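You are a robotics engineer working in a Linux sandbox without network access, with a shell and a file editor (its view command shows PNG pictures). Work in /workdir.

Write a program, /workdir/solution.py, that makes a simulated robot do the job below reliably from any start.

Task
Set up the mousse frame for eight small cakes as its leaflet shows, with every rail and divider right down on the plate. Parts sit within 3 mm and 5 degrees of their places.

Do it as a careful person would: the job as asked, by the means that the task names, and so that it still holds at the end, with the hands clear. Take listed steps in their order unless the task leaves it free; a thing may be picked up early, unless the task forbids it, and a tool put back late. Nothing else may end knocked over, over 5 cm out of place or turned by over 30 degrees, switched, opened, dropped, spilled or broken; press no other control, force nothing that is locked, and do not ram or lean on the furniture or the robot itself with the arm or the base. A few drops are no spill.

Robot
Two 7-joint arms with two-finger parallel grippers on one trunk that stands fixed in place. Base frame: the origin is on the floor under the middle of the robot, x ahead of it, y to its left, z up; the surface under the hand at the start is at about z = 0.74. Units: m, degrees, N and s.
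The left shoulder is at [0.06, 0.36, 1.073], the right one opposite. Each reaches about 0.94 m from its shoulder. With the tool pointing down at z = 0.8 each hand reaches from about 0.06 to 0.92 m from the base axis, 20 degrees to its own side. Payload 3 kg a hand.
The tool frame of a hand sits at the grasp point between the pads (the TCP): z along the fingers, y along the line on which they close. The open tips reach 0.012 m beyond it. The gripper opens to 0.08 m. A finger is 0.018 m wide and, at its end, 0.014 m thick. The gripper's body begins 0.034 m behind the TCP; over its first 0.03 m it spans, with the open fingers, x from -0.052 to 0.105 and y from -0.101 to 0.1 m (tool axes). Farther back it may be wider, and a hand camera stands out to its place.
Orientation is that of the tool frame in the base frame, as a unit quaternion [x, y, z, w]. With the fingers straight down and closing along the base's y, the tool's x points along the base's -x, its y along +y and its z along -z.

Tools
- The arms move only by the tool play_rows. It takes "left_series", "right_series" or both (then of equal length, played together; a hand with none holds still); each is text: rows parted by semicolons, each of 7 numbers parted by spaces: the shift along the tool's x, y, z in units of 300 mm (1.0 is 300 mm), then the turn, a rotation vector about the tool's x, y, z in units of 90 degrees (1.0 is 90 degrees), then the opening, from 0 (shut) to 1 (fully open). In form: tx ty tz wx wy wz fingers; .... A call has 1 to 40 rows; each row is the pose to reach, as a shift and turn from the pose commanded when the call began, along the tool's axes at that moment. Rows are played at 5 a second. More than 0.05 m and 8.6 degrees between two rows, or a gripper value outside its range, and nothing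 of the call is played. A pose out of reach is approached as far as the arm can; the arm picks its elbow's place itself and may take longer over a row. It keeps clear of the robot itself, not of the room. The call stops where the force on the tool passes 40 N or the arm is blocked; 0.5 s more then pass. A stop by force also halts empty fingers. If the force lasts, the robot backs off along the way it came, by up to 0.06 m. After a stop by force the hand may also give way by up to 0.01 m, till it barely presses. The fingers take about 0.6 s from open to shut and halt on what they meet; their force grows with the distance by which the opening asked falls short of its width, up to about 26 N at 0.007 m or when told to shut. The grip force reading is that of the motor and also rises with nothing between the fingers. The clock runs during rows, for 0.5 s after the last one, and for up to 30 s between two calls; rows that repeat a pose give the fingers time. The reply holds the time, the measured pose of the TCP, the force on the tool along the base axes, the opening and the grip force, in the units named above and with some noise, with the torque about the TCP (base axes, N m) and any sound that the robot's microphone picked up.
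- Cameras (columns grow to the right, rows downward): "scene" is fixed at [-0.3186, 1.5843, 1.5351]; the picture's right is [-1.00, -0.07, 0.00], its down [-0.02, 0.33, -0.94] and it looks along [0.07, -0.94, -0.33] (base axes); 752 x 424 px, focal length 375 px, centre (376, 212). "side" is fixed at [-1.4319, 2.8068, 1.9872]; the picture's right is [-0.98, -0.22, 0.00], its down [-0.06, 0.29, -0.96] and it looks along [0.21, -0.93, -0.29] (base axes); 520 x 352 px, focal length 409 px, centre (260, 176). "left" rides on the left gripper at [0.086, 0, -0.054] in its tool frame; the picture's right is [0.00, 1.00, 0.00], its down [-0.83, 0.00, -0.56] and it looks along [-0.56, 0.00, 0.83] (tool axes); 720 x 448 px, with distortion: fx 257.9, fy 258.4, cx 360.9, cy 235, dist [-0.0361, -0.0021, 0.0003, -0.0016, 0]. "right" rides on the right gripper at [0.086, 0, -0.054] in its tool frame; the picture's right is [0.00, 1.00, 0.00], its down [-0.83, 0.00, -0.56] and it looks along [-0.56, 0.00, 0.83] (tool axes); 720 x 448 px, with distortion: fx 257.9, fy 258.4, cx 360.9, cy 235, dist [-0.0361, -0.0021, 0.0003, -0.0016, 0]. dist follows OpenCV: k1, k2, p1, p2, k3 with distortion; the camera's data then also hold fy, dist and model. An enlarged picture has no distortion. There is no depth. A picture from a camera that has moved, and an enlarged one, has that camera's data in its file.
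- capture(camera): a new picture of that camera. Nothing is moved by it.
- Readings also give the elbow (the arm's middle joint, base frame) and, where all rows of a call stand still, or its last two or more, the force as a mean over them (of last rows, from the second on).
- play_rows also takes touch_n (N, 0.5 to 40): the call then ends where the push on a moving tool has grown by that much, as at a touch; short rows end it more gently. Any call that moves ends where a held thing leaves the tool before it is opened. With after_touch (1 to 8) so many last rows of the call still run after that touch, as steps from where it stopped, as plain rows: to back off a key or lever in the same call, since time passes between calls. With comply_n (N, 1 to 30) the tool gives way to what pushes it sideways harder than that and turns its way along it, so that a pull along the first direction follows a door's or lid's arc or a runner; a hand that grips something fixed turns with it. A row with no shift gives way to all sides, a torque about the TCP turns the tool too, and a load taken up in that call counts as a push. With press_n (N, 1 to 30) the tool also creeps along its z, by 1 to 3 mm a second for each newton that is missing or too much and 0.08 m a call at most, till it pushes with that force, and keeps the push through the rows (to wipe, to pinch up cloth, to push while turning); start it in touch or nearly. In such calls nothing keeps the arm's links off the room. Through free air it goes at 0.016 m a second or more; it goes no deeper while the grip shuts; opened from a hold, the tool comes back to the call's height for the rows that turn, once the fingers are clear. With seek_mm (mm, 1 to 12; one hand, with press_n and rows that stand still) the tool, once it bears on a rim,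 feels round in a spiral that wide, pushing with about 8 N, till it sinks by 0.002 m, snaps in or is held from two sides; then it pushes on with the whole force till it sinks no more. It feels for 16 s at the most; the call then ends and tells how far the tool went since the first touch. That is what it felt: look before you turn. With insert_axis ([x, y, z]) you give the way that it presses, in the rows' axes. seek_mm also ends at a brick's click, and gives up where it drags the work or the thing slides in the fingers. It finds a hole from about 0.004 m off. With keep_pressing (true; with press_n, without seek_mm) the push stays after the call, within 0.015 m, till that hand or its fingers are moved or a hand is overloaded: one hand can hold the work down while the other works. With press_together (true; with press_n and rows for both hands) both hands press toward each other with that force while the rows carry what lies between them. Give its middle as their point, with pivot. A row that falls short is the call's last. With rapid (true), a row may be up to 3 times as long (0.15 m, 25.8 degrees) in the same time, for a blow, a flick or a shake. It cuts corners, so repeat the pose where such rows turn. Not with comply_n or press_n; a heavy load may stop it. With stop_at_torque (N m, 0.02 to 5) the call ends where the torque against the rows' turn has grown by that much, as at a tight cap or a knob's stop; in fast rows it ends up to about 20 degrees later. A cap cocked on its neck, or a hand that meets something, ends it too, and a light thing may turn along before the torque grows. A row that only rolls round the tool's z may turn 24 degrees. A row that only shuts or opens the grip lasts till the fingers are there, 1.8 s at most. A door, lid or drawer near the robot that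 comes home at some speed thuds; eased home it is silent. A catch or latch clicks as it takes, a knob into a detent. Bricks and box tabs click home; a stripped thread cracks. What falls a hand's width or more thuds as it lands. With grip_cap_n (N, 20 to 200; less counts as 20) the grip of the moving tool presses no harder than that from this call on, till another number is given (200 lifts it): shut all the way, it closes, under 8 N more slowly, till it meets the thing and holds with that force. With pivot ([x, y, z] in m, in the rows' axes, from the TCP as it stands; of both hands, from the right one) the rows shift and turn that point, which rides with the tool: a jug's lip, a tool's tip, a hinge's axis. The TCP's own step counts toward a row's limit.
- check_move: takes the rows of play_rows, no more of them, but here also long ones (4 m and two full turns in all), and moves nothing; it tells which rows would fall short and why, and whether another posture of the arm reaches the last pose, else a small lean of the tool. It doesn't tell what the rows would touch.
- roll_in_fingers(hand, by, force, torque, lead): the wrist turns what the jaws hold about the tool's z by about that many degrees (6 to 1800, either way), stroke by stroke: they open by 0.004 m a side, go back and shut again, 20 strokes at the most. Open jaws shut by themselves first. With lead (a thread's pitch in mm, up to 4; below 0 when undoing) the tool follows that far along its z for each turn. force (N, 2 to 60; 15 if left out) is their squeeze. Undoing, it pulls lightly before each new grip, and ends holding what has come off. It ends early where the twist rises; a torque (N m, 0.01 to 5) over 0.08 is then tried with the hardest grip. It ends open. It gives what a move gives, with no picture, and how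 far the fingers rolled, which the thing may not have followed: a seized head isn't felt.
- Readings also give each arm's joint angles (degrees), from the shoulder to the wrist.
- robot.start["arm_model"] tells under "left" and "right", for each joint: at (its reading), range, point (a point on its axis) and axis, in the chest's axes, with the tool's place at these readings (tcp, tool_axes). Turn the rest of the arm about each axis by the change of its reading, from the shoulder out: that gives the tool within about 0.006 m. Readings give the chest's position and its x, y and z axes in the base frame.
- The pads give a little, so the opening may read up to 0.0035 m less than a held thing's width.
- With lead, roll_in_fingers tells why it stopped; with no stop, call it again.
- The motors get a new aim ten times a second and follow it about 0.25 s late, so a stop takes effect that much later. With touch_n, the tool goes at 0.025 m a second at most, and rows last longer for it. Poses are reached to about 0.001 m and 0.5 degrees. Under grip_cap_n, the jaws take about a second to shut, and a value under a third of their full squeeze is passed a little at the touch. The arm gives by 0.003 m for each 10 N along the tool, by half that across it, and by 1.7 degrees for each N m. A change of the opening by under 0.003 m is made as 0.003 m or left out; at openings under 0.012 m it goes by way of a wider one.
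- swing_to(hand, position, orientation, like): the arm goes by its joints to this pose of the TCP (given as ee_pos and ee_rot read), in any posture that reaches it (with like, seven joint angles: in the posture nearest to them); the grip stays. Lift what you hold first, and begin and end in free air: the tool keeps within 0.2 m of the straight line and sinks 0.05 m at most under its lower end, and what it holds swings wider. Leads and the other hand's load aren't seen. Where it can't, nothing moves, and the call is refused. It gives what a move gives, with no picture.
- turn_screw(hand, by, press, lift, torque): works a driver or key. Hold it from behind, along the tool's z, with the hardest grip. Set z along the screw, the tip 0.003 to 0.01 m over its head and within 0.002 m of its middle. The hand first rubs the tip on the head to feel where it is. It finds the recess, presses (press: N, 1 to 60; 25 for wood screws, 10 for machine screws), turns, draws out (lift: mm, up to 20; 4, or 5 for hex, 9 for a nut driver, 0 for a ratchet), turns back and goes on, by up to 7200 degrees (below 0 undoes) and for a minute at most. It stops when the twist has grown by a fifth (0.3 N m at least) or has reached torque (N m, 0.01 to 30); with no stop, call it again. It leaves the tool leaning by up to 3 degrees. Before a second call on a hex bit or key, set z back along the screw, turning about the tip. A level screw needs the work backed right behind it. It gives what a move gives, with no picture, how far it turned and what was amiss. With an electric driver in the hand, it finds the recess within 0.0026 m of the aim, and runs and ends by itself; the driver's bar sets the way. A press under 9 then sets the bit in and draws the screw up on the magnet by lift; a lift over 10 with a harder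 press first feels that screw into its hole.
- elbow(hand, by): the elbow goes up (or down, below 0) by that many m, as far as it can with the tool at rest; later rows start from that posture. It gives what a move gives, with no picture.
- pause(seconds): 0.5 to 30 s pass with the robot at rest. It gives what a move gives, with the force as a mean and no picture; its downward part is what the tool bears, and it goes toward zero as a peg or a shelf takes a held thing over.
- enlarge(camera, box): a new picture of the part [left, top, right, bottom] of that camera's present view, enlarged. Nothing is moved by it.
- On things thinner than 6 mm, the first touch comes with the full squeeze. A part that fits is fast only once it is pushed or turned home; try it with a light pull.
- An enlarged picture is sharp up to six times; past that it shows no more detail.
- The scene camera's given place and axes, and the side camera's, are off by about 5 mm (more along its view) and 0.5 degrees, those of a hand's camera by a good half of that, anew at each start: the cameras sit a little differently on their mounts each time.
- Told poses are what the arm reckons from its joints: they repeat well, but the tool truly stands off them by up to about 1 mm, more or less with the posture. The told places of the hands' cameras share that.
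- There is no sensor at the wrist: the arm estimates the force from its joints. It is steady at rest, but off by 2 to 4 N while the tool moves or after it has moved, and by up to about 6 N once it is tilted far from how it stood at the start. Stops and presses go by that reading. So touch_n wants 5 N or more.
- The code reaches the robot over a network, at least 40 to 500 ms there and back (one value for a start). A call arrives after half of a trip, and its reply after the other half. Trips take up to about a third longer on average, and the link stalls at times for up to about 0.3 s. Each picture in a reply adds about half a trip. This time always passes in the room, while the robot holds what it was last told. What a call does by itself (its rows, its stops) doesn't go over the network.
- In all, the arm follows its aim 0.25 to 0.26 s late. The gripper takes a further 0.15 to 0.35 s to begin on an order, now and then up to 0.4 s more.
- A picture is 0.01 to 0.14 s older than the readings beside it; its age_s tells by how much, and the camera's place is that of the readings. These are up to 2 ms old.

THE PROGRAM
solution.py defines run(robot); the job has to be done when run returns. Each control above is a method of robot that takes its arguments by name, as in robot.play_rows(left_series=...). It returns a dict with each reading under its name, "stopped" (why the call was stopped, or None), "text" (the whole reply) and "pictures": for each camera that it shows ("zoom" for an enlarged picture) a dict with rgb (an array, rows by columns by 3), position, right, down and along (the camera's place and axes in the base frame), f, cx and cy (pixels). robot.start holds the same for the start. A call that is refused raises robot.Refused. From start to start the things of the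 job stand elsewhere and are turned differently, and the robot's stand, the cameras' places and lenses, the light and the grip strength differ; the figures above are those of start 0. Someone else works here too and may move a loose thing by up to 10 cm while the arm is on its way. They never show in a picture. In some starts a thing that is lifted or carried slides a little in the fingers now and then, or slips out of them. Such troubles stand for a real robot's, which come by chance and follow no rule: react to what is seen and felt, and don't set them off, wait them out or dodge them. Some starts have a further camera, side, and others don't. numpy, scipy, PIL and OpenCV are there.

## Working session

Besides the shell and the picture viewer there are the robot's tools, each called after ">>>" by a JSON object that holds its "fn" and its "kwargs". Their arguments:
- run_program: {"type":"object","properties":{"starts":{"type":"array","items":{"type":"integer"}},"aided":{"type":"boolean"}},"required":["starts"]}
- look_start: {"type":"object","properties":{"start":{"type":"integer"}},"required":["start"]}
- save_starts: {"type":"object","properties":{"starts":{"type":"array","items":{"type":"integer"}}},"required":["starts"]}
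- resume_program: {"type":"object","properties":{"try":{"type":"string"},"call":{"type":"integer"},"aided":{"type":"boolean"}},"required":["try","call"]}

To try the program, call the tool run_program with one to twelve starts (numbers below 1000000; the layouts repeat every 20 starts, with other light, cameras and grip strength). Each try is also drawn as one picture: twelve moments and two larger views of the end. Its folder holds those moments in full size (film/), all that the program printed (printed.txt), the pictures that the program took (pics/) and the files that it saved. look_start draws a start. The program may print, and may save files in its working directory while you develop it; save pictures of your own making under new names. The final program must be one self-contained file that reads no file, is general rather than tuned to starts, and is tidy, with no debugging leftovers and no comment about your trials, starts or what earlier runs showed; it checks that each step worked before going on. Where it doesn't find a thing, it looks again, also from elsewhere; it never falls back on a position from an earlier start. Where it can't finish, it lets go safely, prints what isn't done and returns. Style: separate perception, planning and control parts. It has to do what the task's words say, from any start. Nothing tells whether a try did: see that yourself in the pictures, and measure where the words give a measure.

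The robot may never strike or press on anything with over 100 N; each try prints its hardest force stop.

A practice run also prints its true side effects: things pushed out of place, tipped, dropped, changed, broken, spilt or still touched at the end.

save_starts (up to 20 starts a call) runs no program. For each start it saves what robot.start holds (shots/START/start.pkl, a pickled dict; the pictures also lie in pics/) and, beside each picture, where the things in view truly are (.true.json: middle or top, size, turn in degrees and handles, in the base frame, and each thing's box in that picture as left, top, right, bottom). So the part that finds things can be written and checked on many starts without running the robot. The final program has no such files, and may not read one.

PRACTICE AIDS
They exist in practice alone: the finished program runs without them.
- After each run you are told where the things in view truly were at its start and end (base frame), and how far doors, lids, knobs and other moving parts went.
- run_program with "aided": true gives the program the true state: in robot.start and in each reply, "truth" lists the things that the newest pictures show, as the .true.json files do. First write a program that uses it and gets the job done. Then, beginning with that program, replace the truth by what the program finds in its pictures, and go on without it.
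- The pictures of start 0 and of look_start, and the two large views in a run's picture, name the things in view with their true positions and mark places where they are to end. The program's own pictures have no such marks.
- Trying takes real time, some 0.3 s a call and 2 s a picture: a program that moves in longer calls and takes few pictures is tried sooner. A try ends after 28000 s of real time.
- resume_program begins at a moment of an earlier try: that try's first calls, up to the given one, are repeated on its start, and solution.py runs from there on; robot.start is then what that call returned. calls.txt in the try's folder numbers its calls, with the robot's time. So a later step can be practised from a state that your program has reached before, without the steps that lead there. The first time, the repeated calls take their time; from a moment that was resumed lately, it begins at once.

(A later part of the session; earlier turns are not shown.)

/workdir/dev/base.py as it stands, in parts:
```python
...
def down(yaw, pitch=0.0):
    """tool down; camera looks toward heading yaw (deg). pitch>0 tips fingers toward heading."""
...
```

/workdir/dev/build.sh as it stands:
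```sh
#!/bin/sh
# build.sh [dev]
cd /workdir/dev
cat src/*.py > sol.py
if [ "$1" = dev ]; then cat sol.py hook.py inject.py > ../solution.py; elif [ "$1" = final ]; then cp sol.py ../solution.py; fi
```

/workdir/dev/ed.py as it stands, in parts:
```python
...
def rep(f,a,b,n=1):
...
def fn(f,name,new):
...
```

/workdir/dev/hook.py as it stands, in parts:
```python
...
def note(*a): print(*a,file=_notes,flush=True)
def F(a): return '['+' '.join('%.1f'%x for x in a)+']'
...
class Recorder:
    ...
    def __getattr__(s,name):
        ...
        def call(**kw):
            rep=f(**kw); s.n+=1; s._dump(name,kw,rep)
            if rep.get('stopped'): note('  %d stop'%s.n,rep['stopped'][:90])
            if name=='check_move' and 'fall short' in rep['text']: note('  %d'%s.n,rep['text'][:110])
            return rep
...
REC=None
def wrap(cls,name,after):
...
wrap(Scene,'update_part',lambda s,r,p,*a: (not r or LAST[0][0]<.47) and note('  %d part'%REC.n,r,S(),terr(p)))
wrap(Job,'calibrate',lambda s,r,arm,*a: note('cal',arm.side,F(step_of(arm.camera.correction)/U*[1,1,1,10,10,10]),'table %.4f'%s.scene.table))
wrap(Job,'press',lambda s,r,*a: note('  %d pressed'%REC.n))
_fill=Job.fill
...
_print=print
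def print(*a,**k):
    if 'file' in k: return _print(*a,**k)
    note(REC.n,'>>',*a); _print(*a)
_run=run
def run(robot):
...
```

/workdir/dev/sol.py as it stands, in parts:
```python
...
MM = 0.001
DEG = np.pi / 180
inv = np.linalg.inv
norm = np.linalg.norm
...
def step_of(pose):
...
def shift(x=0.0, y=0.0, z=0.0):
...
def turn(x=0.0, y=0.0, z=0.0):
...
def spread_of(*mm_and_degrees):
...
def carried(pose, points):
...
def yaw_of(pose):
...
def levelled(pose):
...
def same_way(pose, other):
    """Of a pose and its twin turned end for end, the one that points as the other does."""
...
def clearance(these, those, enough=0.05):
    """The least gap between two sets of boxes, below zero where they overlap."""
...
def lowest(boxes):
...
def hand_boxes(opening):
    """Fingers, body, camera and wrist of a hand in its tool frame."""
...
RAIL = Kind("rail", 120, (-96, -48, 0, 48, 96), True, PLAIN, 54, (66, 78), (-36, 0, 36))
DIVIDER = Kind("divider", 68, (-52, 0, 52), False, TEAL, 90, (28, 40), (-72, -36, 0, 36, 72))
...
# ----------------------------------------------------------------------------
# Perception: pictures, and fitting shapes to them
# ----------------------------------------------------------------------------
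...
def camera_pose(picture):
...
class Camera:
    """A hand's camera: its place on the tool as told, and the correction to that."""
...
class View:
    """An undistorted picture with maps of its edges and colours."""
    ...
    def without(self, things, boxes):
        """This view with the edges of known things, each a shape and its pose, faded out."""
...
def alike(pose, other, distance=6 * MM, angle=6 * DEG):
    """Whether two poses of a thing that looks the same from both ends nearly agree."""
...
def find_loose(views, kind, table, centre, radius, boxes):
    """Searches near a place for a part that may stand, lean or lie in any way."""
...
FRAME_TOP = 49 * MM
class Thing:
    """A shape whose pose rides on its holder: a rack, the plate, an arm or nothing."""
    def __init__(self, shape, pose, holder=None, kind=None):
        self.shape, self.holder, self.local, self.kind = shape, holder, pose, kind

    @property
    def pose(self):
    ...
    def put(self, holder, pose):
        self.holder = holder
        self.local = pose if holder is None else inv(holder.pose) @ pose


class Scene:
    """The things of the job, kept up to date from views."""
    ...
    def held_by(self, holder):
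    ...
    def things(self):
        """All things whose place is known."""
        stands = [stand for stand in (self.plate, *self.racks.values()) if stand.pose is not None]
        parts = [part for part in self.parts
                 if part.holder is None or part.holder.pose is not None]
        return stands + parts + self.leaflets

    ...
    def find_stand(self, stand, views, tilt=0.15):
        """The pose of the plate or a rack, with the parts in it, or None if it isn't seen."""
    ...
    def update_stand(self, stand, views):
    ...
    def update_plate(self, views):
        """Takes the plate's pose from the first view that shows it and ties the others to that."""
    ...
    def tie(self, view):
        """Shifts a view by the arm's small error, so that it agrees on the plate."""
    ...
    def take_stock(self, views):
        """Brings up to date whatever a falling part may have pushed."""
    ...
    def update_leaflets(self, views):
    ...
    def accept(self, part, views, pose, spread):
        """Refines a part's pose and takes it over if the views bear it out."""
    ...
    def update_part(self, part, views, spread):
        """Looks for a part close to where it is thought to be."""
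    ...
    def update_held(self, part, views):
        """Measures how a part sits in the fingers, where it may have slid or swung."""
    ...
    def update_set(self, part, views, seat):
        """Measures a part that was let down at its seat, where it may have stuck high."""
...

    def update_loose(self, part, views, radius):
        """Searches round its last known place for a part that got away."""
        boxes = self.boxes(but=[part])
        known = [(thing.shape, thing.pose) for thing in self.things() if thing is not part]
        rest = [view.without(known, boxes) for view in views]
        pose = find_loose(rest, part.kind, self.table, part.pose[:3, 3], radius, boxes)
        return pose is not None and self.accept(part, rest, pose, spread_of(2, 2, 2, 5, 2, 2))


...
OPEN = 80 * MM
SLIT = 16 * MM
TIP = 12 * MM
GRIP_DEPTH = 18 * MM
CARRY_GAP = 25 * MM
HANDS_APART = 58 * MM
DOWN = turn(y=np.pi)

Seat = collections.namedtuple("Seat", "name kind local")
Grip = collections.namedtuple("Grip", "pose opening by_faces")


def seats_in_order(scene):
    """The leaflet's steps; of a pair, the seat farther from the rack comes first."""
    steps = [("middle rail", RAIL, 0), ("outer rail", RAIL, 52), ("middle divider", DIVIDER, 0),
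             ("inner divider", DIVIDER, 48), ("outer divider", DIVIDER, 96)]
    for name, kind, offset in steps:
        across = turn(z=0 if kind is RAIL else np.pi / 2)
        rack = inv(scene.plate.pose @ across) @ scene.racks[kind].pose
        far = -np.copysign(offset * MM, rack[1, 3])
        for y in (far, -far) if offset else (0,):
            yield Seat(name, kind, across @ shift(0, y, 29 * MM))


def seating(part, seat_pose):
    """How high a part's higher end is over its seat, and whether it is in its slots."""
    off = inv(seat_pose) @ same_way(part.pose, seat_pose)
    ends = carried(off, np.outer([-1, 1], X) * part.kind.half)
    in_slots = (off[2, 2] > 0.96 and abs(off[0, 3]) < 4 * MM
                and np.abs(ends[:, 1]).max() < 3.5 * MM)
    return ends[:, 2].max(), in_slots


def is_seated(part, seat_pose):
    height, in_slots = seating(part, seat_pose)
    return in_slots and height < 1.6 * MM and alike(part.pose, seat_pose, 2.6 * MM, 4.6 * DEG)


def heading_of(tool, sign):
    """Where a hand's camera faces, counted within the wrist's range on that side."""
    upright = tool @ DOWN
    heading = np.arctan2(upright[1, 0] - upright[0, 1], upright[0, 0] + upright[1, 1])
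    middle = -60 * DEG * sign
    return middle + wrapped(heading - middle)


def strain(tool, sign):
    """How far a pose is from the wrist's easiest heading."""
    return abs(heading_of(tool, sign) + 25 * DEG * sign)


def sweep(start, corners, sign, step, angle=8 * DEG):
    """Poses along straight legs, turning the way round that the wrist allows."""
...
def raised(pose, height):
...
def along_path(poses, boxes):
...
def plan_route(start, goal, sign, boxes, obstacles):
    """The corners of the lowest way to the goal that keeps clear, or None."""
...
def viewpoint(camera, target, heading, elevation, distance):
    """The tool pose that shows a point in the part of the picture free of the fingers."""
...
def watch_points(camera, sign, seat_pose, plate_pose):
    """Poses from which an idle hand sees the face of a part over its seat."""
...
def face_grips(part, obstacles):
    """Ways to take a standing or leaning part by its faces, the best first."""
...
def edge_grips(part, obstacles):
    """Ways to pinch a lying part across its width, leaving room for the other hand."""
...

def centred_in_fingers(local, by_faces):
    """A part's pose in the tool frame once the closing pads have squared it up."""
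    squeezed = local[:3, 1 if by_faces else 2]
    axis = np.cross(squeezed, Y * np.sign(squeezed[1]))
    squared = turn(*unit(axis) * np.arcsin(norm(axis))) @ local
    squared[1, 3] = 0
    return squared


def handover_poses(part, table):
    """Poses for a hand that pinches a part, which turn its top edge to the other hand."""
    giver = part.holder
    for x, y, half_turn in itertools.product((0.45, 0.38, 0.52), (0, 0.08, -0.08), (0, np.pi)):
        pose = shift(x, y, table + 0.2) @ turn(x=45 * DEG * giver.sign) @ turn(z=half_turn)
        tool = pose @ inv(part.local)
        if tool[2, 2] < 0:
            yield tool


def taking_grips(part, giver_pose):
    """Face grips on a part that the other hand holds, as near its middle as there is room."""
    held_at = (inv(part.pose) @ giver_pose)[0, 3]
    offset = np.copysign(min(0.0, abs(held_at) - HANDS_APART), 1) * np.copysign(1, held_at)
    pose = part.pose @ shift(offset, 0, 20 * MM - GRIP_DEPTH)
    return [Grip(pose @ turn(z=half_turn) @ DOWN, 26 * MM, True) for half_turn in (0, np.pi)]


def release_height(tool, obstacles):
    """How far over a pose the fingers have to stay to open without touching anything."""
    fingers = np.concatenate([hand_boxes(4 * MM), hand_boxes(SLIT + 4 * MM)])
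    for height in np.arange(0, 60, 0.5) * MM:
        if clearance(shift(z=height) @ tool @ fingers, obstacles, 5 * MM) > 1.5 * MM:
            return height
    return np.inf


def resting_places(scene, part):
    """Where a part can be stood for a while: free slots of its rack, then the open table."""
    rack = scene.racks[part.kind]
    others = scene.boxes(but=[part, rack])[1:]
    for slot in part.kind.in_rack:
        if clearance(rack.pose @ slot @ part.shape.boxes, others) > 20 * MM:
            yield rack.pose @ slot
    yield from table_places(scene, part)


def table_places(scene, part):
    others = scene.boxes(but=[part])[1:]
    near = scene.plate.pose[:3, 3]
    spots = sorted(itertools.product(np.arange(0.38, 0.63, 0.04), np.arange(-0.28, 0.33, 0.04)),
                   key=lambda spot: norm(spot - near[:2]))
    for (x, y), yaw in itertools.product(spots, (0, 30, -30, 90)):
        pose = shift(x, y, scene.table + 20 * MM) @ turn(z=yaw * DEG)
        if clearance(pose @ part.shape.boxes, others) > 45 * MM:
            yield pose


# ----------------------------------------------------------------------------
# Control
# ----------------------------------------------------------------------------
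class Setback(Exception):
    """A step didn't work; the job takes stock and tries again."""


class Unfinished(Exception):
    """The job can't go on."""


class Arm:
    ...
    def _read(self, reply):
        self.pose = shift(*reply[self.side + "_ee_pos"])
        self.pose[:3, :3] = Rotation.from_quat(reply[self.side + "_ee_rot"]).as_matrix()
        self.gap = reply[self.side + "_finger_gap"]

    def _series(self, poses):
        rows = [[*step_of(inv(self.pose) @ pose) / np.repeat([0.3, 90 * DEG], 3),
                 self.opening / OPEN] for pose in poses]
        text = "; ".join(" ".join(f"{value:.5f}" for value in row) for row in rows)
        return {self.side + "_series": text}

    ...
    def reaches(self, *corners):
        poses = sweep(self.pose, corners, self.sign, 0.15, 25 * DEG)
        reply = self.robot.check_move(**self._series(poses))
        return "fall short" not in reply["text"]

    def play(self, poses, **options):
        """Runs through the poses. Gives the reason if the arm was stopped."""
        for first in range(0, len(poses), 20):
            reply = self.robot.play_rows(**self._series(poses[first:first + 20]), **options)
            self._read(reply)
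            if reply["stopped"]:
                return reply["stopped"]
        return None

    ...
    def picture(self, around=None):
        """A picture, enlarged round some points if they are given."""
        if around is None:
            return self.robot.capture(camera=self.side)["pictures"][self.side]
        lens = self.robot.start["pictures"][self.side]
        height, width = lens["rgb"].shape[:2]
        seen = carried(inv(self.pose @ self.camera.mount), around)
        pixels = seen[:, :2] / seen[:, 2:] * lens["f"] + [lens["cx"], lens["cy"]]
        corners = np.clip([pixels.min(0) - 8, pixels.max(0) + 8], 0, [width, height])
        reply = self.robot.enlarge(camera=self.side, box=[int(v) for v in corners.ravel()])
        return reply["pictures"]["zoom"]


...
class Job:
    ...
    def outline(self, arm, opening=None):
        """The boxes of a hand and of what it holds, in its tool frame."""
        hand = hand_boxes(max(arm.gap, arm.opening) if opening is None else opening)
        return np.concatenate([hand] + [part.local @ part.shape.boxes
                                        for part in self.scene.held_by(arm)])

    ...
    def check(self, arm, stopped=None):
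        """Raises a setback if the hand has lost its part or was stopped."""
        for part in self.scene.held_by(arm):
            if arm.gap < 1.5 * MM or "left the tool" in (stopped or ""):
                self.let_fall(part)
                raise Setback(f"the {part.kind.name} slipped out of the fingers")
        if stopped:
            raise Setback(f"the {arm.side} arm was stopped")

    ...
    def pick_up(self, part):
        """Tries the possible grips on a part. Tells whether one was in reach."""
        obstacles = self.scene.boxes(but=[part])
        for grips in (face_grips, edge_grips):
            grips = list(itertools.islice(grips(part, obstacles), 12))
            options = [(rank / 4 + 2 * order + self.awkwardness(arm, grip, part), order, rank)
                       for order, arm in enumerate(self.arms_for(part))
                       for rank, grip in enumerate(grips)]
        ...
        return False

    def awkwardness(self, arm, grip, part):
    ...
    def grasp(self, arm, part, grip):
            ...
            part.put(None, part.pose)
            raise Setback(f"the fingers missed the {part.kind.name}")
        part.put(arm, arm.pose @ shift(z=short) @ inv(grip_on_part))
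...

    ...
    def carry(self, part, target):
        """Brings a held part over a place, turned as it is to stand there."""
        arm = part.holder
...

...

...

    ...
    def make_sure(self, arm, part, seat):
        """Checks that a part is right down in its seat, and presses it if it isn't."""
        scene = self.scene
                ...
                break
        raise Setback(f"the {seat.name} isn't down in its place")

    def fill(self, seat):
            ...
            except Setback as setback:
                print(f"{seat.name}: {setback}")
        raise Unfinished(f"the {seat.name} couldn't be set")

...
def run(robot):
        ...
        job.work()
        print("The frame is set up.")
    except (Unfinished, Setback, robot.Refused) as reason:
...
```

```bash
cd /workdir/dev; mkdir -p old; cp -r src old/src_010; rm src/7_job.py
cat > src/6_control.py <<'E'
# ----------------------------------------------------------------------------
# Control: one arm, and both arms among the things
# ----------------------------------------------------------------------------

GRIP_FORCE = 20
FULL_GRIP = 200
TOUCH_FORCE = 8
PRESS_FORCE = 14
EMPTY_GAP = 1.5 * MM


class Setback(Exception):
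    """A step didn't work; the job takes stock and tries again."""


class Unfinished(Exception):
    """The job can't go on."""


class Arm:
    """One arm with its gripper and camera. pose is as measured, aim as commanded."""

    def __init__(self, robot, side):
        self.robot, self.side = robot, side
        self.sign = 1 if side == "left" else -1
        self._read(robot.start)
        self.aim, self.opening = self.pose, OPEN
        self.camera = Camera(robot.start["pictures"][side], self.pose)

    def _read(self, reply):
        self.pose = shift(*reply[self.side + "_ee_pos"])
        self.pose[:3, :3] = Rotation.from_quat(reply[self.side + "_ee_rot"]).as_matrix()
        self.gap = reply[self.side + "_finger_gap"]

    def _series(self, poses):
        rows = [[*step_of(inv(self.aim) @ pose) / np.repeat([0.3, 90 * DEG], 3),
                 self.opening / OPEN] for pose in poses]
        text = "; ".join(" ".join(f"{value:.5f}" for value in row) for row in rows)
        return {self.side + "_series": text}

    @property
    def boxes(self):
        return self.pose @ hand_boxes(self.gap)

    def shortfall(self, *corners):
        """Why the arm can't follow a way; empty if it can."""
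        poses = sweep(self.aim, corners, self.sign, 0.15, 25 * DEG)
        return self.robot.check_move(**self._series(poses))["text"].partition("fall short")[2]

    def play(self, poses, **options):
        """Runs through the poses. Gives the reason if the arm was stopped."""
        for first in range(0, len(poses), 20):
            rows = poses[first:first + 20]
            reply = self.robot.play_rows(**self._series(rows), **options)
            self._read(reply)
            miss = step_of(inv(rows[-1]) @ self.pose)
            if reply["stopped"] or (np.abs(miss) > spread_of(4, 4, 4, 2, 2, 2)).any():
                self.aim = self.pose
                return reply["stopped"] or "it fell short"
            # The reckoned aim is drawn towards the readings only after moves in free air.
            self.aim = rows[-1] @ pose_of(0.3 * miss * (len(rows) > 1 and not options))
        return None

    def move(self, *corners, step=0.04, **options):
        return self.play(sweep(self.aim, corners, self.sign, step), **options)

    def set_fingers(self, opening, **options):
        self.opening = opening
        self.play([self.aim], **options)

    def picture(self, around=None):
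        """A picture, enlarged round some points if they are given."""
        if around is None:
            picture = self.robot.capture(camera=self.side)["pictures"][self.side]
            self.pose = camera_pose(picture) @ inv(self.camera.mount)
            return picture
        lens = self.robot.start["pictures"][self.side]
        height, width = lens["rgb"].shape[:2]
        seen = carried(inv(self.pose @ self.camera.mount), around)
        pixels = seen[:, :2] / seen[:, 2:] * lens["f"] + [lens["cx"], lens["cy"]]
        corners = np.clip([pixels.min(0) - 8, pixels.max(0) + 8], 0, [width, height])
        reply = self.robot.enlarge(camera=self.side, box=[int(v) for v in corners.ravel()])
        return reply["pictures"]["zoom"]


class Hands:
    """The motions of the job, each checked by what the arms and fingers feel."""

    def __init__(self, robot, scene):
        self.scene = scene
        self.left, self.right = Arm(robot, "left"), Arm(robot, "right")

    def other(self, arm):
        return self.right if arm is self.left else self.left

    def arms_for(self, part):
        """Both arms, first the one on the part's side of the plate."""
        beside = part.pose[1, 3] - np.clip(self.scene.plate.pose[1, 3], -0.1, 0.1)
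        on_left = beside > 0 if abs(beside) > 0.1 else part.kind is RAIL
        return (self.left, self.right) if on_left else (self.right, self.left)

    def held_part(self):
        return next((part for part in self.scene.parts if isinstance(part.holder, Arm)), None)

    def outline(self, arm, opening):
        """The boxes of a hand and of what it holds, in its tool frame."""
        held = [part.local @ part.shape.boxes for part in self.scene.held_by(arm)]
        return np.concatenate([hand_boxes(max(arm.gap, opening)), *held])

    def obstacles(self, arm):
        return self.scene.boxes(but=self.scene.held_by(arm))

    def check_grip(self, arm, stopped=None):
        for part in self.scene.held_by(arm):
            if arm.gap < EMPTY_GAP or "left the tool" in (stopped or ""):
                part.lose()
                raise Setback(f"the {part.kind.name} slipped out of the fingers")

    def move(self, arm, *corners, step=0.025):
        """A move through free air, on which nothing may be met or lost."""
        stopped = arm.move(*corners, step=step)
        self.check_grip(arm, stopped)
        if stopped:
            raise Setback(f"the {arm.side} arm was stopped on its way")

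    def travel(self, arm, goal, opening=0.0, room=-np.inf):
        """Goes to a pose that has some room round it, by a clear way. Tells whether it could."""
        boxes, obstacles = self.outline(arm, opening), self.obstacles(arm)
        if clearance(goal @ boxes, obstacles) < room:
            return False
        corners = plan_route(arm.aim, goal, arm.sign, boxes, obstacles)
        if corners is None:
            return False
        other, shortfall = self.other(arm), arm.shortfall(*corners)
        path = along_path(sweep(arm.aim, corners, arm.sign, 0.03), boxes)
        crowded = "other arm" in shortfall if shortfall else clearance(path, other.boxes) < 0.03
        if crowded and not self.scene.held_by(other):
            self.park(other)
            shortfall = shortfall and arm.shortfall(*corners)
        if shortfall:
            return False
        arm.opening = opening
        self.move(arm, *corners, step=0.03 if self.scene.held_by(arm) else 0.045)
        return True

    def park(self, arm):
        goal = shift(0.38, 0.42 * arm.sign, self.scene.table + 0.32) @ DOWN
        if not alike(arm.aim, goal):
            self.move(arm, raised(arm.aim, goal[2, 3] - 0.08), goal, step=0.045)

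    def withdraw(self, arm):
        self.move(arm, raised(arm.aim, self.scene.table + 0.14))

    def close_on(self, arm, part, grip):
        """From just over a grip: goes down, shuts the fingers and lifts the part."""
        arm.opening = grip.opening
        self.move(arm, grip.pose @ shift(z=-0.034))
        if grip.by_faces:
            arm.move(grip.pose, step=0.01, touch_n=TOUCH_FORCE)
        else:
            arm.move(grip.pose @ shift(z=2 * MM), step=0.01, touch_n=PRESS_FORCE)
        if (inv(arm.pose) @ grip.pose)[2, 3] < (6 * MM if grip.by_faces else 2.5 * MM):
            arm.set_fingers(0, grip_cap_n=GRIP_FORCE if grip.by_faces else FULL_GRIP)
        least, most = (EMPTY_GAP, 7 * MM) if grip.by_faces else (33 * MM, 42 * MM)
        if not least < arm.gap < most:
            arm.set_fingers(grip.opening)
            arm.move(arm.aim @ shift(z=-0.06))
            part.lose()
            raise Setback(f"the fingers missed the {part.kind.name}")
        part.put(arm, part.pose)
        part.local = centred_in_fingers(part.local, grip.by_faces)
        lift = self.scene.table + FRAME_TOP + CARRY_GAP - lowest(part.boxes)
        self.move(arm, shift(z=max(lift, 0.03)) @ arm.aim, step=0.02)

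    def take_over(self, taker, part, grip):
        """Grips a part that the other hand holds; that hand then lets go and leaves."""
        giver = part.holder
        taker.opening = grip.opening
        self.move(taker, grip.pose @ shift(z=-0.04))
        if not taker.move(grip.pose, step=0.01, touch_n=TOUCH_FORCE):
            taker.set_fingers(0, grip_cap_n=GRIP_FORCE)
        if not EMPTY_GAP < taker.gap < 7 * MM:
            taker.set_fingers(grip.opening)
            taker.move(grip.pose @ shift(z=-0.1))
            self.move(giver, giver.aim)
            raise Setback(f"the fingers missed the {part.kind.name}")
        part.put(taker, part.pose)
        part.local = centred_in_fingers(part.local, True)
        giver.set_fingers(giver.gap + 20 * MM)
        giver.move(giver.aim @ shift(z=-0.1))
        self.park(giver)

    def carry(self, part, place):
        """Brings a held part over a place, turned as it is to stand there."""
        arm, obstacles = part.holder, self.obstacles(part.holder)
        lift = shift(z=self.scene.table + FRAME_TOP + CARRY_GAP + 20 * MM - place[2, 3])
        tools = [place @ turn(z=half_turn) @ inv(part.local) for half_turn in (0, np.pi)]
        tools.sort(key=lambda tool: strain(tool, arm.sign) + 300 * release_height(tool, obstacles))
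        return any(self.travel(arm, lift @ tool, room=2 * MM) for tool in tools)

    def let_down(self, part, place, entry):
        """Lowers a part as far as the fingers can follow, and lets go if it went in.

        entry is the height over its place at which the part meets the slots.
        """
        arm = part.holder
        goal = same_way(place, part.pose) @ inv(part.local)
        release = release_height(goal, self.obstacles(arm))
        if release > entry - 6 * MM:
            return False
        start = shift(z=entry + 4 * MM) @ goal
        self.move(arm, start, step=0.015)
        stopped = arm.move(shift(z=release + 0.5 * MM) @ goal, step=0.006, touch_n=TOUCH_FORCE)
        self.check_grip(arm, stopped)
        if arm.pose[2, 3] > goal[2, 3] + entry - 4 * MM:
            self.move(arm, shift(z=0.025) @ start, step=0.02)
            return False
        self.let_go(part, place)
        return True

    def let_go(self, part, place):
        """Opens in two stages, so that the fingers still guide a part that slides home."""
        arm = part.holder
        arm.set_fingers(6.5 * MM if arm.gap < 7 * MM else arm.gap + 3 * MM)
        arm.set_fingers(arm.opening + 13 * MM)
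        part.put(None, place)
        self.withdraw(arm)

    def press(self, part, seat_pose):
        """Pushes the higher end of a part down with a fingertip. Gives the arm that did."""
        height = seating(part, seat_pose)[0]
        for arm in self.arms_for(part):
            for tool in sorted(pressing_poses(part, seat_pose), key=lambda t: strain(t, arm.sign)):
                if self.travel(arm, shift(z=height + 0.03) @ tool, room=2 * MM):
                    self.move(arm, shift(z=height + 6 * MM) @ tool)
                    arm.move(shift(z=-2 * MM) @ tool, step=0.006, touch_n=PRESS_FORCE)
                    self.withdraw(arm)
                    return arm
        raise Setback(f"the {part.kind.name} can't be reached to press it down")

    def drag(self, part):
        """Slides a hemmed-in part to more room under the fingertips. Tells whether it could."""
        for touch, end in itertools.islice(drags(part, self.scene.boxes(but=[part])), 8):
            for arm in self.arms_for(part):
                if strain(touch, arm.sign) < 100 * DEG and self.travel(arm, shift(z=0.05) @ touch):
                    self.move(arm, shift(z=8 * MM) @ touch)
                    if not arm.move(shift(z=-1 * MM) @ touch, step=0.006, touch_n=PRESS_FORCE):
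                        arm.play([touch] * 5 + sweep(touch, [end], arm.sign, 0.005),
                                 press_n=TOUCH_FORCE)
                    arm.move(shift(z=0.02) @ arm.aim)
                    self.withdraw(arm)
                    part.lose()
                    return True
        return False

    def put_back(self, part):
        """Stands a held part in a free slot of its rack. Tells whether it could."""
        for slot in free_slots(self.scene, part):
            if self.carry(part, slot) and self.let_down(part, slot, 12 * MM):
                part.put(self.scene.racks[part.kind], slot)
                return True
        return False

    def put_on_table(self, part):
        """Lowers a held part, as it hangs, until it touches a free spot, and lets go."""
        arm = part.holder
        for tool in itertools.islice(table_places(self.scene, part), 12):
            if self.travel(arm, shift(z=0.08) @ tool):
                self.move(arm, shift(z=0.025) @ tool)
                arm.move(shift(z=-1 * MM) @ tool, step=0.006, touch_n=TOUCH_FORCE)
                self.let_go(part, part.pose)
                return True
        return False


E
cat > src/7_lookout.py <<'E'
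# ----------------------------------------------------------------------------
# Looking about with the hands' cameras
# ----------------------------------------------------------------------------

class Lookout:
    """Takes the cameras to where they see what is wanted, and updates the scene."""

    def __init__(self, hands, scene):
        self.hands, self.scene = hands, scene

    def look(self, arm, around=None):
        picture = arm.picture(around)
        return View(picture, arm.camera, [*self.hands.left.boxes, *self.hands.right.boxes])

    def go_to_one_of(self, arm, poses):
        return any(self.hands.travel(arm, pose, OPEN, room=0.025) for pose in poses)

    def views_of(self, arm, target, stations):
        """A view from each station: aim to the side, heading, elevation and distance."""
        for aside, heading, elevation, distance in stations:
            poses = [viewpoint(arm.camera, target + Y * aside, heading * share, elevation - lower,
                               distance + farther)
                     for share, lower, farther in ((1, 0, 0), (0.7, 10, 0.02), (0.4, 20, 0.06))]
            if self.go_to_one_of(arm, poses):
                yield self.look(arm)

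    def views_round(self, arm, target, distance, heading=0):
        """Views of a place from both sides and from above; the last comes first."""
        heading -= 12 * arm.sign
        stations = [(0, heading + 48, 58, distance), (0, heading - 48, 58, distance),
                    (0, heading, 82, distance)]
        return list(self.views_of(arm, target, stations))[::-1]

    def overviews(self, arm):
        """Views over the table, beginning on the arm's own side."""
        for x, y in ((0.5, 0.2), (0.42, 0.0), (0.64, 0.16), (0.42, 0.36), (0.6, -0.1)):
            target = np.array([x, y * arm.sign, self.scene.table])
            yield from self.views_of(arm, target, [(0, 0, 86, 0.39)])

    def seek(self, arm, stand):
        """Looks over the table, with any empty hand, until the plate or a rack is found."""
        for seeker in (arm, self.hands.other(arm)):
            for view in () if self.scene.held_by(seeker) else self.overviews(seeker):
                if self.scene.update_stand(stand, [view]):
                    return
        raise Unfinished(f"the {'plate' if stand is self.scene.plate else 'rack'} can't be found")

    def calibrate(self, arm, views):
        """Views the plate from several sides to learn how the camera sits on the hand."""
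        scene, sign = self.scene, arm.sign
        stations = [(0.1 * sign, 0, 84, 0.24), (0, -70 * sign, 62, 0.21),
                    (-0.1 * sign, 0, 84, 0.24), (0, 45 * sign, 62, 0.21), (0, 0, 48, 0.21)]
        for _ in range(3):
            views = [*views, *self.views_of(arm, scene.plate.pose[:3, 3], stations)]
            sightings = [(view, scene.find_stand(scene.plate, [view], tilt=1)) for view in views]
            sightings = [sighting for sighting in sightings if sighting[1] is not None]
            if len(sightings) >= 4:
                pose, disagreement = calibrate(*zip(*sightings))
                if disagreement < 5:
                    scene.plate.put(None, pose)
                    scene.table = pose[2, 3]
                    return
                arm.camera.correction = np.eye(4)
            self.seek(arm, scene.plate)
            views = []
        raise Unfinished(f"the {arm.side} camera's views of the plate don't agree")

    def survey(self):
        """Finds the plate, the racks and the leaflets, and calibrates both cameras."""
        scene, left, right = self.scene, self.hands.left, self.hands.right
        views = {arm: list(itertools.islice(self.overviews(arm), 1)) for arm in (left, right)}
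        if not any(scene.update_stand(scene.plate, seen) for seen in views.values()):
            self.seek(left, scene.plate)
        scene.update_leaflets(views[left] + views[right])
        for arm, kind in ((right, DIVIDER), (left, RAIL)):
            if not scene.update_stand(scene.racks[kind], views[arm]):
                self.seek(arm, scene.racks[kind])
        for arm, kind in ((right, DIVIDER), (left, RAIL)):
            self.calibrate(arm, views[arm])
            scene.update_stand(scene.racks[kind], views[arm])

    def views_of_seat(self, arm, seat):
        """The working hand's view and an enlarged one from the side, tied by the plate."""
        scene, watcher = self.scene, self.hands.other(arm)
        for _ in range(3):
            plate = scene.plate.pose
            poses = watch_points(watcher.camera, watcher.sign, plate @ seat.local, plate)
            there = any(norm(pose[:3, 3] - watcher.pose[:3, 3]) < 0.015 for pose in poses)
            if not (there or self.go_to_one_of(watcher, poses)):
                raise Setback("there is no free place to watch from")
            own = self.look(arm)
            if not scene.update_plate([own]):
                break
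            if alike(scene.plate.pose, plate, 0.02):
                space = list(itertools.product((-0.135, 0.135), (-0.08, 0.08), (0, 0.12)))
                side = self.look(watcher, carried(scene.plate.pose, np.array(space)))
                scene.tie(side)
                return [own, side]
        if not scene.update_plate([self.look(watcher)]):
            self.seek(watcher, scene.plate)
        raise Setback("the plate was not where it had been")

    def confirm(self, arm, part):
        """From just over a part, makes sure that it is still there."""
        scene, rack, before = self.scene, part.holder, part.pose
        views = [self.look(arm)]
        if rack is None:
            scene.update_part(part, views, spread_of(1.5, 1.5, 1, 1, 0.3, 0.6)) or part.lose()
            still_there = not part.lost and alike(part.pose, before, 4 * MM)
            part.local = before
        else:
            if not scene.update_stand(rack, views):
                self.seek(arm, rack)
                raise Setback("the rack was not where it had been")
            if alike(part.pose, before, 12 * MM):
                scene.update_part(part, views, spread_of(2, 1, 0.3, 1, 0.1, 0.4)) or part.lose()
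            still_there = not part.lost and alike(part.pose, before, 12 * MM)
        if not still_there:
            raise Setback(f"the {part.kind.name} was not where it had been")

    def find_again(self, part):
        """Looks from three sides for a loose part, farther and farther afield."""
        centre = np.append(part.pose[:2, 3], self.scene.table + 0.02)
        rounds = [(0, 0, 0.22, 0), (0, 0, 0.3, 15), (0, 0.12, 0.3, 0), (0, -0.12, 0.3, 15),
                  (-0.1, 0, 0.24, -15), (0.1, 0, 0.24, -15)]
        for count, (x, y, distance, heading) in enumerate(rounds):
            arm = self.hands.arms_for(part)[count >= 4]
            views = self.views_round(arm, centre + [x, y, 0], distance, heading)
            if len(views) >= 2:
                self.scene.take_stock(views)
                if self.scene.update_loose(part, views, centre + [x, y, 0], distance):
                    return
        raise Unfinished(f"a {part.kind.name} that got away can't be found")


E
cat > src/8_job.py <<'E'
# ----------------------------------------------------------------------------
# The job
# ----------------------------------------------------------------------------

STEPS_PER_SEAT = 24


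class Job:
    """Fills the seats one by one, always taking the step that the scene calls for."""

    def __init__(self, robot):
        self.scene = Scene()
        self.hands = Hands(robot, self.scene)
        self.lookout = Lookout(self.hands, self.scene)
        self.filled = {}
        self.pressed = set()

    def pose_of(self, seat):
        return self.scene.plate.pose @ seat.local

    def open_seats(self):
        return [seat for seat in seats_in_order(self.scene) if seat not in self.filled]

    def pick_up(self, part):
        """Tries the possible grips on a part. Tells whether one was in reach."""
        hands, obstacles = self.hands, self.scene.boxes(but=[part])
        for planner in (face_grips, edge_grips):
            grips = list(itertools.islice(planner(part, obstacles), 12))
            options = [(rank / 4 + 2 * order + awkwardness(grip, part, arm.sign), arm, grip)
                       for order, arm in enumerate(hands.arms_for(part))
                       for rank, grip in enumerate(grips)]
            for _, arm, grip in sorted(options, key=lambda option: option[0])[:10]:
                on_part = inv(part.pose) @ grip.pose
                if hands.travel(arm, grip.pose @ shift(z=-0.05), max(grip.opening, SLIT)):
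                    self.lookout.confirm(arm, part)
                    if not arm.shortfall(grip.pose):
                        hands.close_on(arm, part, grip._replace(pose=part.pose @ on_part))
                        self.pressed.discard(part)
                        return True
        return False

    def hand_over(self, part):
        """Passes a part that isn't held upright to the other hand, which takes its top edge."""
        hands, giver = self.hands, part.holder
        taker = hands.other(giver)
        hands.park(taker)
        if not any(hands.travel(giver, pose, room=0.04)
                   for pose in handover_poses(part, self.scene.table)):
            return False
        if not hands.travel(taker, taking_grip(part, taker.sign).pose @ shift(z=-0.1), OPEN):
            return False
        if not self.scene.update_held(part, [self.lookout.look(arm) for arm in (taker, giver)]):
            hands.move(giver, giver.aim)
            return False
        grip = taking_grip(part, taker.sign)
        if taker.shortfall(grip.pose @ shift(z=-0.04), grip.pose):
            return False
        hands.take_over(taker, part, grip)
        return True

    def insert(self, part, seat):
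        """Sets a held part into a seat, aiming a little to either side if it catches."""
        hands, arm = self.hands, part.holder
        asides = [0, 0.8 * MM, -0.8 * MM]
        for _ in range(6):
            if not asides or not hands.carry(part, self.pose_of(seat)):
                break
            if not self.scene.update_held(part, self.lookout.views_of_seat(arm, seat)):
                hands.move(arm, arm.aim)
            elif is_over(part, self.pose_of(seat)):
                place = self.pose_of(seat) @ shift(x=asides.pop(0))
                if hands.let_down(part, place, ENTRY[part.kind]):
                    self.make_sure(arm, part, seat)
                    return True
        return False

    def make_sure(self, arm, part, seat):
        """Checks that a part is right down in its seat, and presses it if it isn't."""
        for presses_left in (2, 1, 0):
            views = self.lookout.views_of_seat(arm, seat)
            if not self.scene.update_set(part, views, self.pose_of(seat)):
                break
            if is_seated(part, self.pose_of(seat)):
                part.put(self.scene.plate, part.pose)
                self.filled[seat] = part
                return
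            if not (presses_left and seating(part, self.pose_of(seat))[1]):
                break
            self.pressed.add(part)
            arm = self.hands.press(part, self.pose_of(seat))
        part.lose()
        raise Setback(f"the {seat.name} isn't down in its place")

    def set_down(self, part, seat):
        """Takes a held part on to its seat; failing that, puts it down to be gripped anew."""
        if not is_held_upright(part):
            done = self.hand_over(part)
        else:
            done = part.kind is seat.kind and self.insert(part, seat) or self.hands.put_back(part)
        if not (done or self.hands.put_on_table(part)):
            raise Setback(f"there is no place to put the {part.kind.name}")

    def recover(self, part, seat):
        """Deals with a loose part. Tells whether anything could be done."""
        self.lookout.find_again(part)
        in_its_slots = part.kind is seat.kind and seating(part, self.pose_of(seat))[1]
        if in_its_slots and part not in self.pressed:
            self.pressed.add(part)
            self.make_sure(self.hands.press(part, self.pose_of(seat)), part, seat)
            return True
        return self.pick_up(part) or self.hands.drag(part)

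    def advance(self, seat):
        scene, held = self.scene, self.hands.held_part()
        if held is not None:
            self.set_down(held, seat)
        elif not any(self.recover(part, seat) for part in scene.held_by(None)):
            if any(is_in_the_way(part, seat.kind, self.pose_of(seat))
                   for part in scene.held_by(None)):
                raise Setback("a part that can't be moved lies in the way")
            racked = sorted(scene.held_by(scene.racks[seat.kind]),
                            key=lambda part: norm(part.pose[:3, 3] - scene.plate.pose[:3, 3]))
            if not any(self.pick_up(part) for part in racked):
                raise Setback(f"no {seat.kind.name} can be gripped")

    def fill(self, seat):
        for _ in range(STEPS_PER_SEAT):
            try:
                self.advance(seat)
            except Setback as setback:
                print(f"{seat.name}: {setback}")
            if seat in self.filled:
                return
        raise Unfinished(f"the {seat.name} couldn't be set")

    def inspect(self):
        """Looks the whole frame over. Gives the seats whose parts aren't seen right down."""
        scene = self.scene
        arm = self.hands.left if scene.plate.pose[1, 3] > 0.05 else self.hands.right
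        views = self.lookout.views_round(arm, scene.plate.pose[:3, 3] + Z * 0.02, 0.22)
        if not scene.update_plate(views):
            self.lookout.seek(arm, scene.plate)
            return list(self.filled)
        return [seat for seat, part in self.filled.items()
                if not (scene.update_set(part, views, self.pose_of(seat))
                        and is_seated(part, self.pose_of(seat)))]

    def work(self):
        self.lookout.survey()
        for _ in range(3):
            while self.open_seats():
                self.fill(self.open_seats()[0])
            doubtful = self.inspect()
            if not doubtful:
                return
            for seat in doubtful:
                self.hands.press(self.filled[seat], self.pose_of(seat))
        for seat in doubtful:
            del self.filled[seat]
        raise Unfinished("not every part is seen right down on the plate")

    def leave(self):
        """Puts down whatever is held and takes both hands clear of the work."""
        hands = self.hands
        for _ in range(3):
            try:
                part = hands.held_part()
                if part is not None and not (is_held_upright(part) and hands.put_back(part)):
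                    hands.put_on_table(part)
                hands.park(hands.left)
                hands.park(hands.right)
                return
            except Setback as setback:
                print(f"leaving: {setback}")


def run(robot):
    job = Job(robot)
    try:
        job.work()
        print("The frame is set up.")
    except (Unfinished, Setback, robot.Refused) as reason:
        missing = ", ".join(seat.name for seat in SEATS if seat not in job.filled)
        print(f"Not done, because {reason}. Still to be set: {missing}.")
    finally:
        job.leave()
E
python - <<'E'
from ed import *
rep('4_scene.py','''        self.shape, self.holder, self.local, self.kind = shape, holder, pose, kind
''','''        self.shape, self.holder, self.local, self.kind = shape, holder, pose, kind
        self.lost = False
''')
rep('4_scene.py','''        self.holder = holder
        self.local = pose if holder is None else inv(holder.pose) @ pose
''','''        self.holder, self.lost = holder, False
        self.local = pose if holder is None else inv(holder.pose) @ pose

    def lose(self):
        """Notes that the thing is loose, and only known to be somewhere near its pose."""
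        self.holder, self.local, self.lost = None, self.pose, True
''')
rep('4_scene.py','''        parts = [part for part in self.parts
                 if part.holder is None or part.holder.pose is not None]
''','''        parts = [part for part in self.parts
                 if not part.lost and (part.holder is None or part.holder.pose is not None)]
''')
fn('4_scene.py','update_loose','''
    def update_loose(self, part, views, centre, radius):
        """Searches round a place for a part that got away, and rests it on what is under it."""
        boxes = self.boxes(but=[part])
        known = [(thing.shape, thing.pose) for thing in self.things() if thing is not part]
        rest = [view.without(known, boxes) for view in views]
        pose = find_loose(rest, part.kind, self.table, centre, radius, boxes)
        if pose is None or not self.accept(part, rest, pose, spread_of(2, 2, 2, 5, 2, 2)):
            return False
        part.put(None, shift(z=max(0.0, self.table - lowest(part.boxes))) @ part.pose)
        return True
''')
rep('5_planning.py','''Seat = collections.namedtuple("Seat", "name kind local")
Grip = collections.namedtuple("Grip", "pose opening by_faces")
''','''ENTRY = {RAIL: 20 * MM, DIVIDER: 40 * MM}

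Grip = collections.namedtuple("Grip", "pose opening by_faces")


class Seat:
    """The place of a part on the plate; step counts the leaflet's steps."""

    def __init__(self, step, name, kind, offset):
        self.step, self.name, self.kind = step, name, kind
        self.local = turn(z=0 if kind is RAIL else np.pi / 2) @ shift(0, offset * MM, 29 * MM)


SEATS = [Seat(step, name, kind, offset) for step, (name, kind, offsets) in enumerate([
    ("middle rail", RAIL, [0]), ("outer rail", RAIL, [-52, 52]), ("middle divider", DIVIDER, [0]),
    ("inner divider", DIVIDER, [-48, 48]), ("outer divider", DIVIDER, [-96, 96])])
    for offset in offsets]
''')
rep('5_planning.py','DOWN = turn(y=np.pi)\n\nENTRY','DOWN = turn(y=np.pi)\nENTRY')
fn('5_planning.py','seats_in_order','''
def seats_in_order(scene):
    """The leaflet's steps; of a pair, the seat farther from the rack comes first."""
    def distance(seat):
        return norm((scene.plate.pose @ seat.local - scene.racks[seat.kind].pose)[:3, 3])

    return sorted(SEATS, key=lambda seat: (seat.step, -distance(seat)))
''')
rep('5_planning.py','''    in_slots = (off[2, 2] > 0.96 and abs(off[0, 3]) < 4 * MM
''','''    in_slots = (off[2, 2] > 0.96 and abs(off[0, 3]) < 4 * MM and off[2, 3] < ENTRY[part.kind] - 4 * MM
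''')
fn('5_planning.py','is_seated','''
def is_seated(part, seat_pose):
    height, in_slots = seating(part, seat_pose)
    return in_slots and height < 1.8 * MM and alike(part.pose, seat_pose, 2.6 * MM, 4.6 * DEG)


def is_over(part, place):
    return alike(part.pose, shift(z=part.pose[2, 3] - place[2, 3]) @ place, 8 * MM, 4 * DEG)


def is_held_upright(part):
    return part.local[2, 2] < -0.5


def is_in_the_way(part, kind, place):
    way_down = [shift(z=height) @ place for height in (0, 0.03, 0.06)]
    return clearance(along_path(way_down, kind.shape.boxes), part.boxes) < 2 * MM
''')
fn('5_planning.py','handover_poses','''
def handover_poses(part, table):
    """Poses for the hand that holds a part, which turn its top edge to the other hand."""
    sign = part.holder.sign
    lean = np.pi / 2 if part.local[2, 2] > 0.5 else np.pi / 4
    tools = [shift(x, y, table + 0.2) @ turn(x=lean * sign) @ turn(z=half_turn) @ inv(part.local)
             for x in (0.45, 0.38, 0.52) for y in (0, 0.08, -0.08) for half_turn in (0, np.pi)]
    return sorted((tool for tool in tools if tool[1, 2] * sign < 0),
                  key=lambda tool: round(strain(tool, sign)))
''')
fn('5_planning.py','taking_grips','''
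def taking_grip(part, sign):
    """The grip on a part that the other hand holds, as near its middle as there is room."""
    held_at = inv(part.local)[0, 3]
    offset = np.copysign(max(0.0, HANDS_APART - abs(held_at)), -held_at)
    pose = part.pose @ shift(offset, 0, 20 * MM - GRIP_DEPTH)
    tools = [pose @ turn(z=half_turn) @ DOWN for half_turn in (0, np.pi)]
    return Grip(min(tools, key=lambda tool: strain(tool, sign)), 26 * MM, True)


def pressing_poses(part, seat_pose):
    """Poses that put one shut fingertip on a seated part, towards the end that is now higher."""
    high_end = np.copysign(72 if part.kind is RAIL else 30, same_way(part.pose, seat_pose)[2, 0])
    spot = seat_pose @ shift(high_end * MM, 0, 20 * MM + TIP)
    return [spot @ turn(z=half_turn) @ DOWN @ shift(y=6 * MM) for half_turn in (0, np.pi)]


def drags(part, obstacles):
    """Ways to slide a part to where it can be gripped: the fingertips' first and last pose."""
    lifted = shift(z=2.5 * MM) @ part.boxes
    needed = min(0.0, clearance(lifted, obstacles)) - 0.5 * MM
    ridge = 20 * MM * np.clip(5 * part.pose[2, 2], -1, 1)
    touches = [levelled(part.pose @ shift(share * part.kind.half, 0, ridge)) @ turn(z=angle * DEG)
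               @ shift(z=TIP + 2 * MM) @ DOWN
               for share in (0, -0.3, 0.3, -0.6, 0.6) for angle in (0, 90, 180, 270)]
    for distance, angle in itertools.product((0.025, 0.05, 0.08), range(0, 360, 30)):
        way = turn(z=yaw_of(part.pose) + angle * DEG)[:3, 0] * distance
        path = np.array([shift(*way * share) for share in np.linspace(0, 1, 9)])
        moved = Thing(part.shape, path[-1] @ part.pose, kind=part.kind)
        if (clearance(along_path(path, lifted), obstacles) >= needed
                and any(itertools.chain(edge_grips(moved, obstacles), face_grips(moved, obstacles)))):
            for touch in touches:
                if clearance(along_path(path @ touch, hand_boxes(0)), obstacles) > 1.5 * MM:
                    yield touch, path[-1] @ touch
''')
rep('5_planning.py','''def centred_in_fingers(''','''def awkwardness(grip, part, sign):
    """Counts a strained wrist, and a pinch from which the hand-over would be hard."""
    backwards = not grip.by_faces and (grip.pose[:3, 1] @ part.pose[:3, 2]) * sign > 0
    return strain(grip.pose, sign) ** 2 + 6 * backwards


def centred_in_fingers(''')
fn('5_planning.py','release_height','''
def release_height(tool, obstacles):
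    """How far over a pose the fingers have to stay to open without touching anything."""
    fingers = np.concatenate([hand_boxes(4 * MM), hand_boxes(SLIT + 4 * MM)])
    for height in np.arange(0, 60, 0.5) * MM:
        if clearance(shift(z=height) @ tool @ fingers, obstacles, 5 * MM) > 1.5 * MM:
            break
    return height
''')
fn('5_planning.py','resting_places','''
def free_slots(scene, part):
    rack = scene.racks[part.kind]
    others = scene.boxes(but=[part, rack])[1:]
    return [rack.pose @ slot for slot in part.kind.in_rack
            if clearance(rack.pose @ slot @ part.shape.boxes, others) > 20 * MM]
''')
fn('5_planning.py','table_places','''
def table_places(scene, part):
    """Poses of the hand, fingers down, in which its part touches a free spot near the plate."""
    others = scene.boxes(but=[part])[1:]
    boxes = np.concatenate([hand_boxes(part.holder.gap + 20 * MM), part.local @ part.shape.boxes])
    height = scene.table - lowest(DOWN @ boxes)
    spots = sorted(itertools.product(np.arange(0.3, 0.67, 0.04), np.arange(-0.24, 0.37, 0.04)),
                   key=lambda spot: norm(spot - scene.plate.pose[:2, 3]))
    for (x, y), yaw in itertools.product(spots, (0, 30, -30, 90, -90)):
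        tool = shift(x, y, height) @ turn(z=yaw * DEG) @ DOWN
        if clearance(tool @ boxes, others) > 30 * MM:
            yield tool
''')
E
tail -c 200 src/5_planning.py | cat -A | tail -5
python - <<'E'
import re
s=open('/workdir/dev/hook.py').read()
s=s.replace("wrap(Job,'calibrate'","wrap(Lookout,'calibrate'").replace("wrap(Job,'press',lambda s,r,*a: note('  %d pressed'%REC.n))","""for _n in ('press','drag','put_back','put_on_table','take_over'): wrap(Hands,_n,lambda s,r,*a,_n=_n: note('  %d'%REC.n,_n,r if isinstance(r,bool) else ''))
wrap(Hands,'let_down',lambda s,r,*a: r or note('  %d let_down False'%REC.n))
wrap(Job,'pick_up',lambda s,r,*a: r or note('  %d pick_up False'%REC.n))
wrap(Job,'hand_over',lambda s,r,*a: r or note('  %d hand_over False'%REC.n))
wrap(Job,'inspect',lambda s,r,*a: note('  %d inspect'%REC.n,[x.name for x in r]))
_close=Hands.close_on
def close_on(s,arm,part,grip):
    if part.holder is None: note('  %d grip'%REC.n,arm.side,'faces' if grip.by_faces else 'pinch',F(step_of(inv(part.pose)@grip.pose@DOWN)/U),'open %.0f head %.0f'%(grip.opening*1000,heading_of(grip.pose,arm.sign)/DEG))
    _close(s,arm,part,grip)
Hands.close_on=close_on""")
s=s.replace("rep['stopped'][:90]","rep['stopped'][15:75]").replace("note(REC.n,'>>',*a); _print(*a)","note(REC.n,'>>',*a)\n    if a[0][:3] in ('The','Not'): _print(*a)")
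open('/workdir/dev/hook.py','w').write(s)
E
./build.sh dev; python -m pyflakes sol.py 2>&1 | head; python -c "import sol"
```

```text
        tool = shift(x, y, height) @ turn(z=yaw * DEG) @ DOWN$
        if clearance(tool @ boxes, others) > 30 * MM:$
            yield tool$
$
$
python3.13: No module named pyflakes
```

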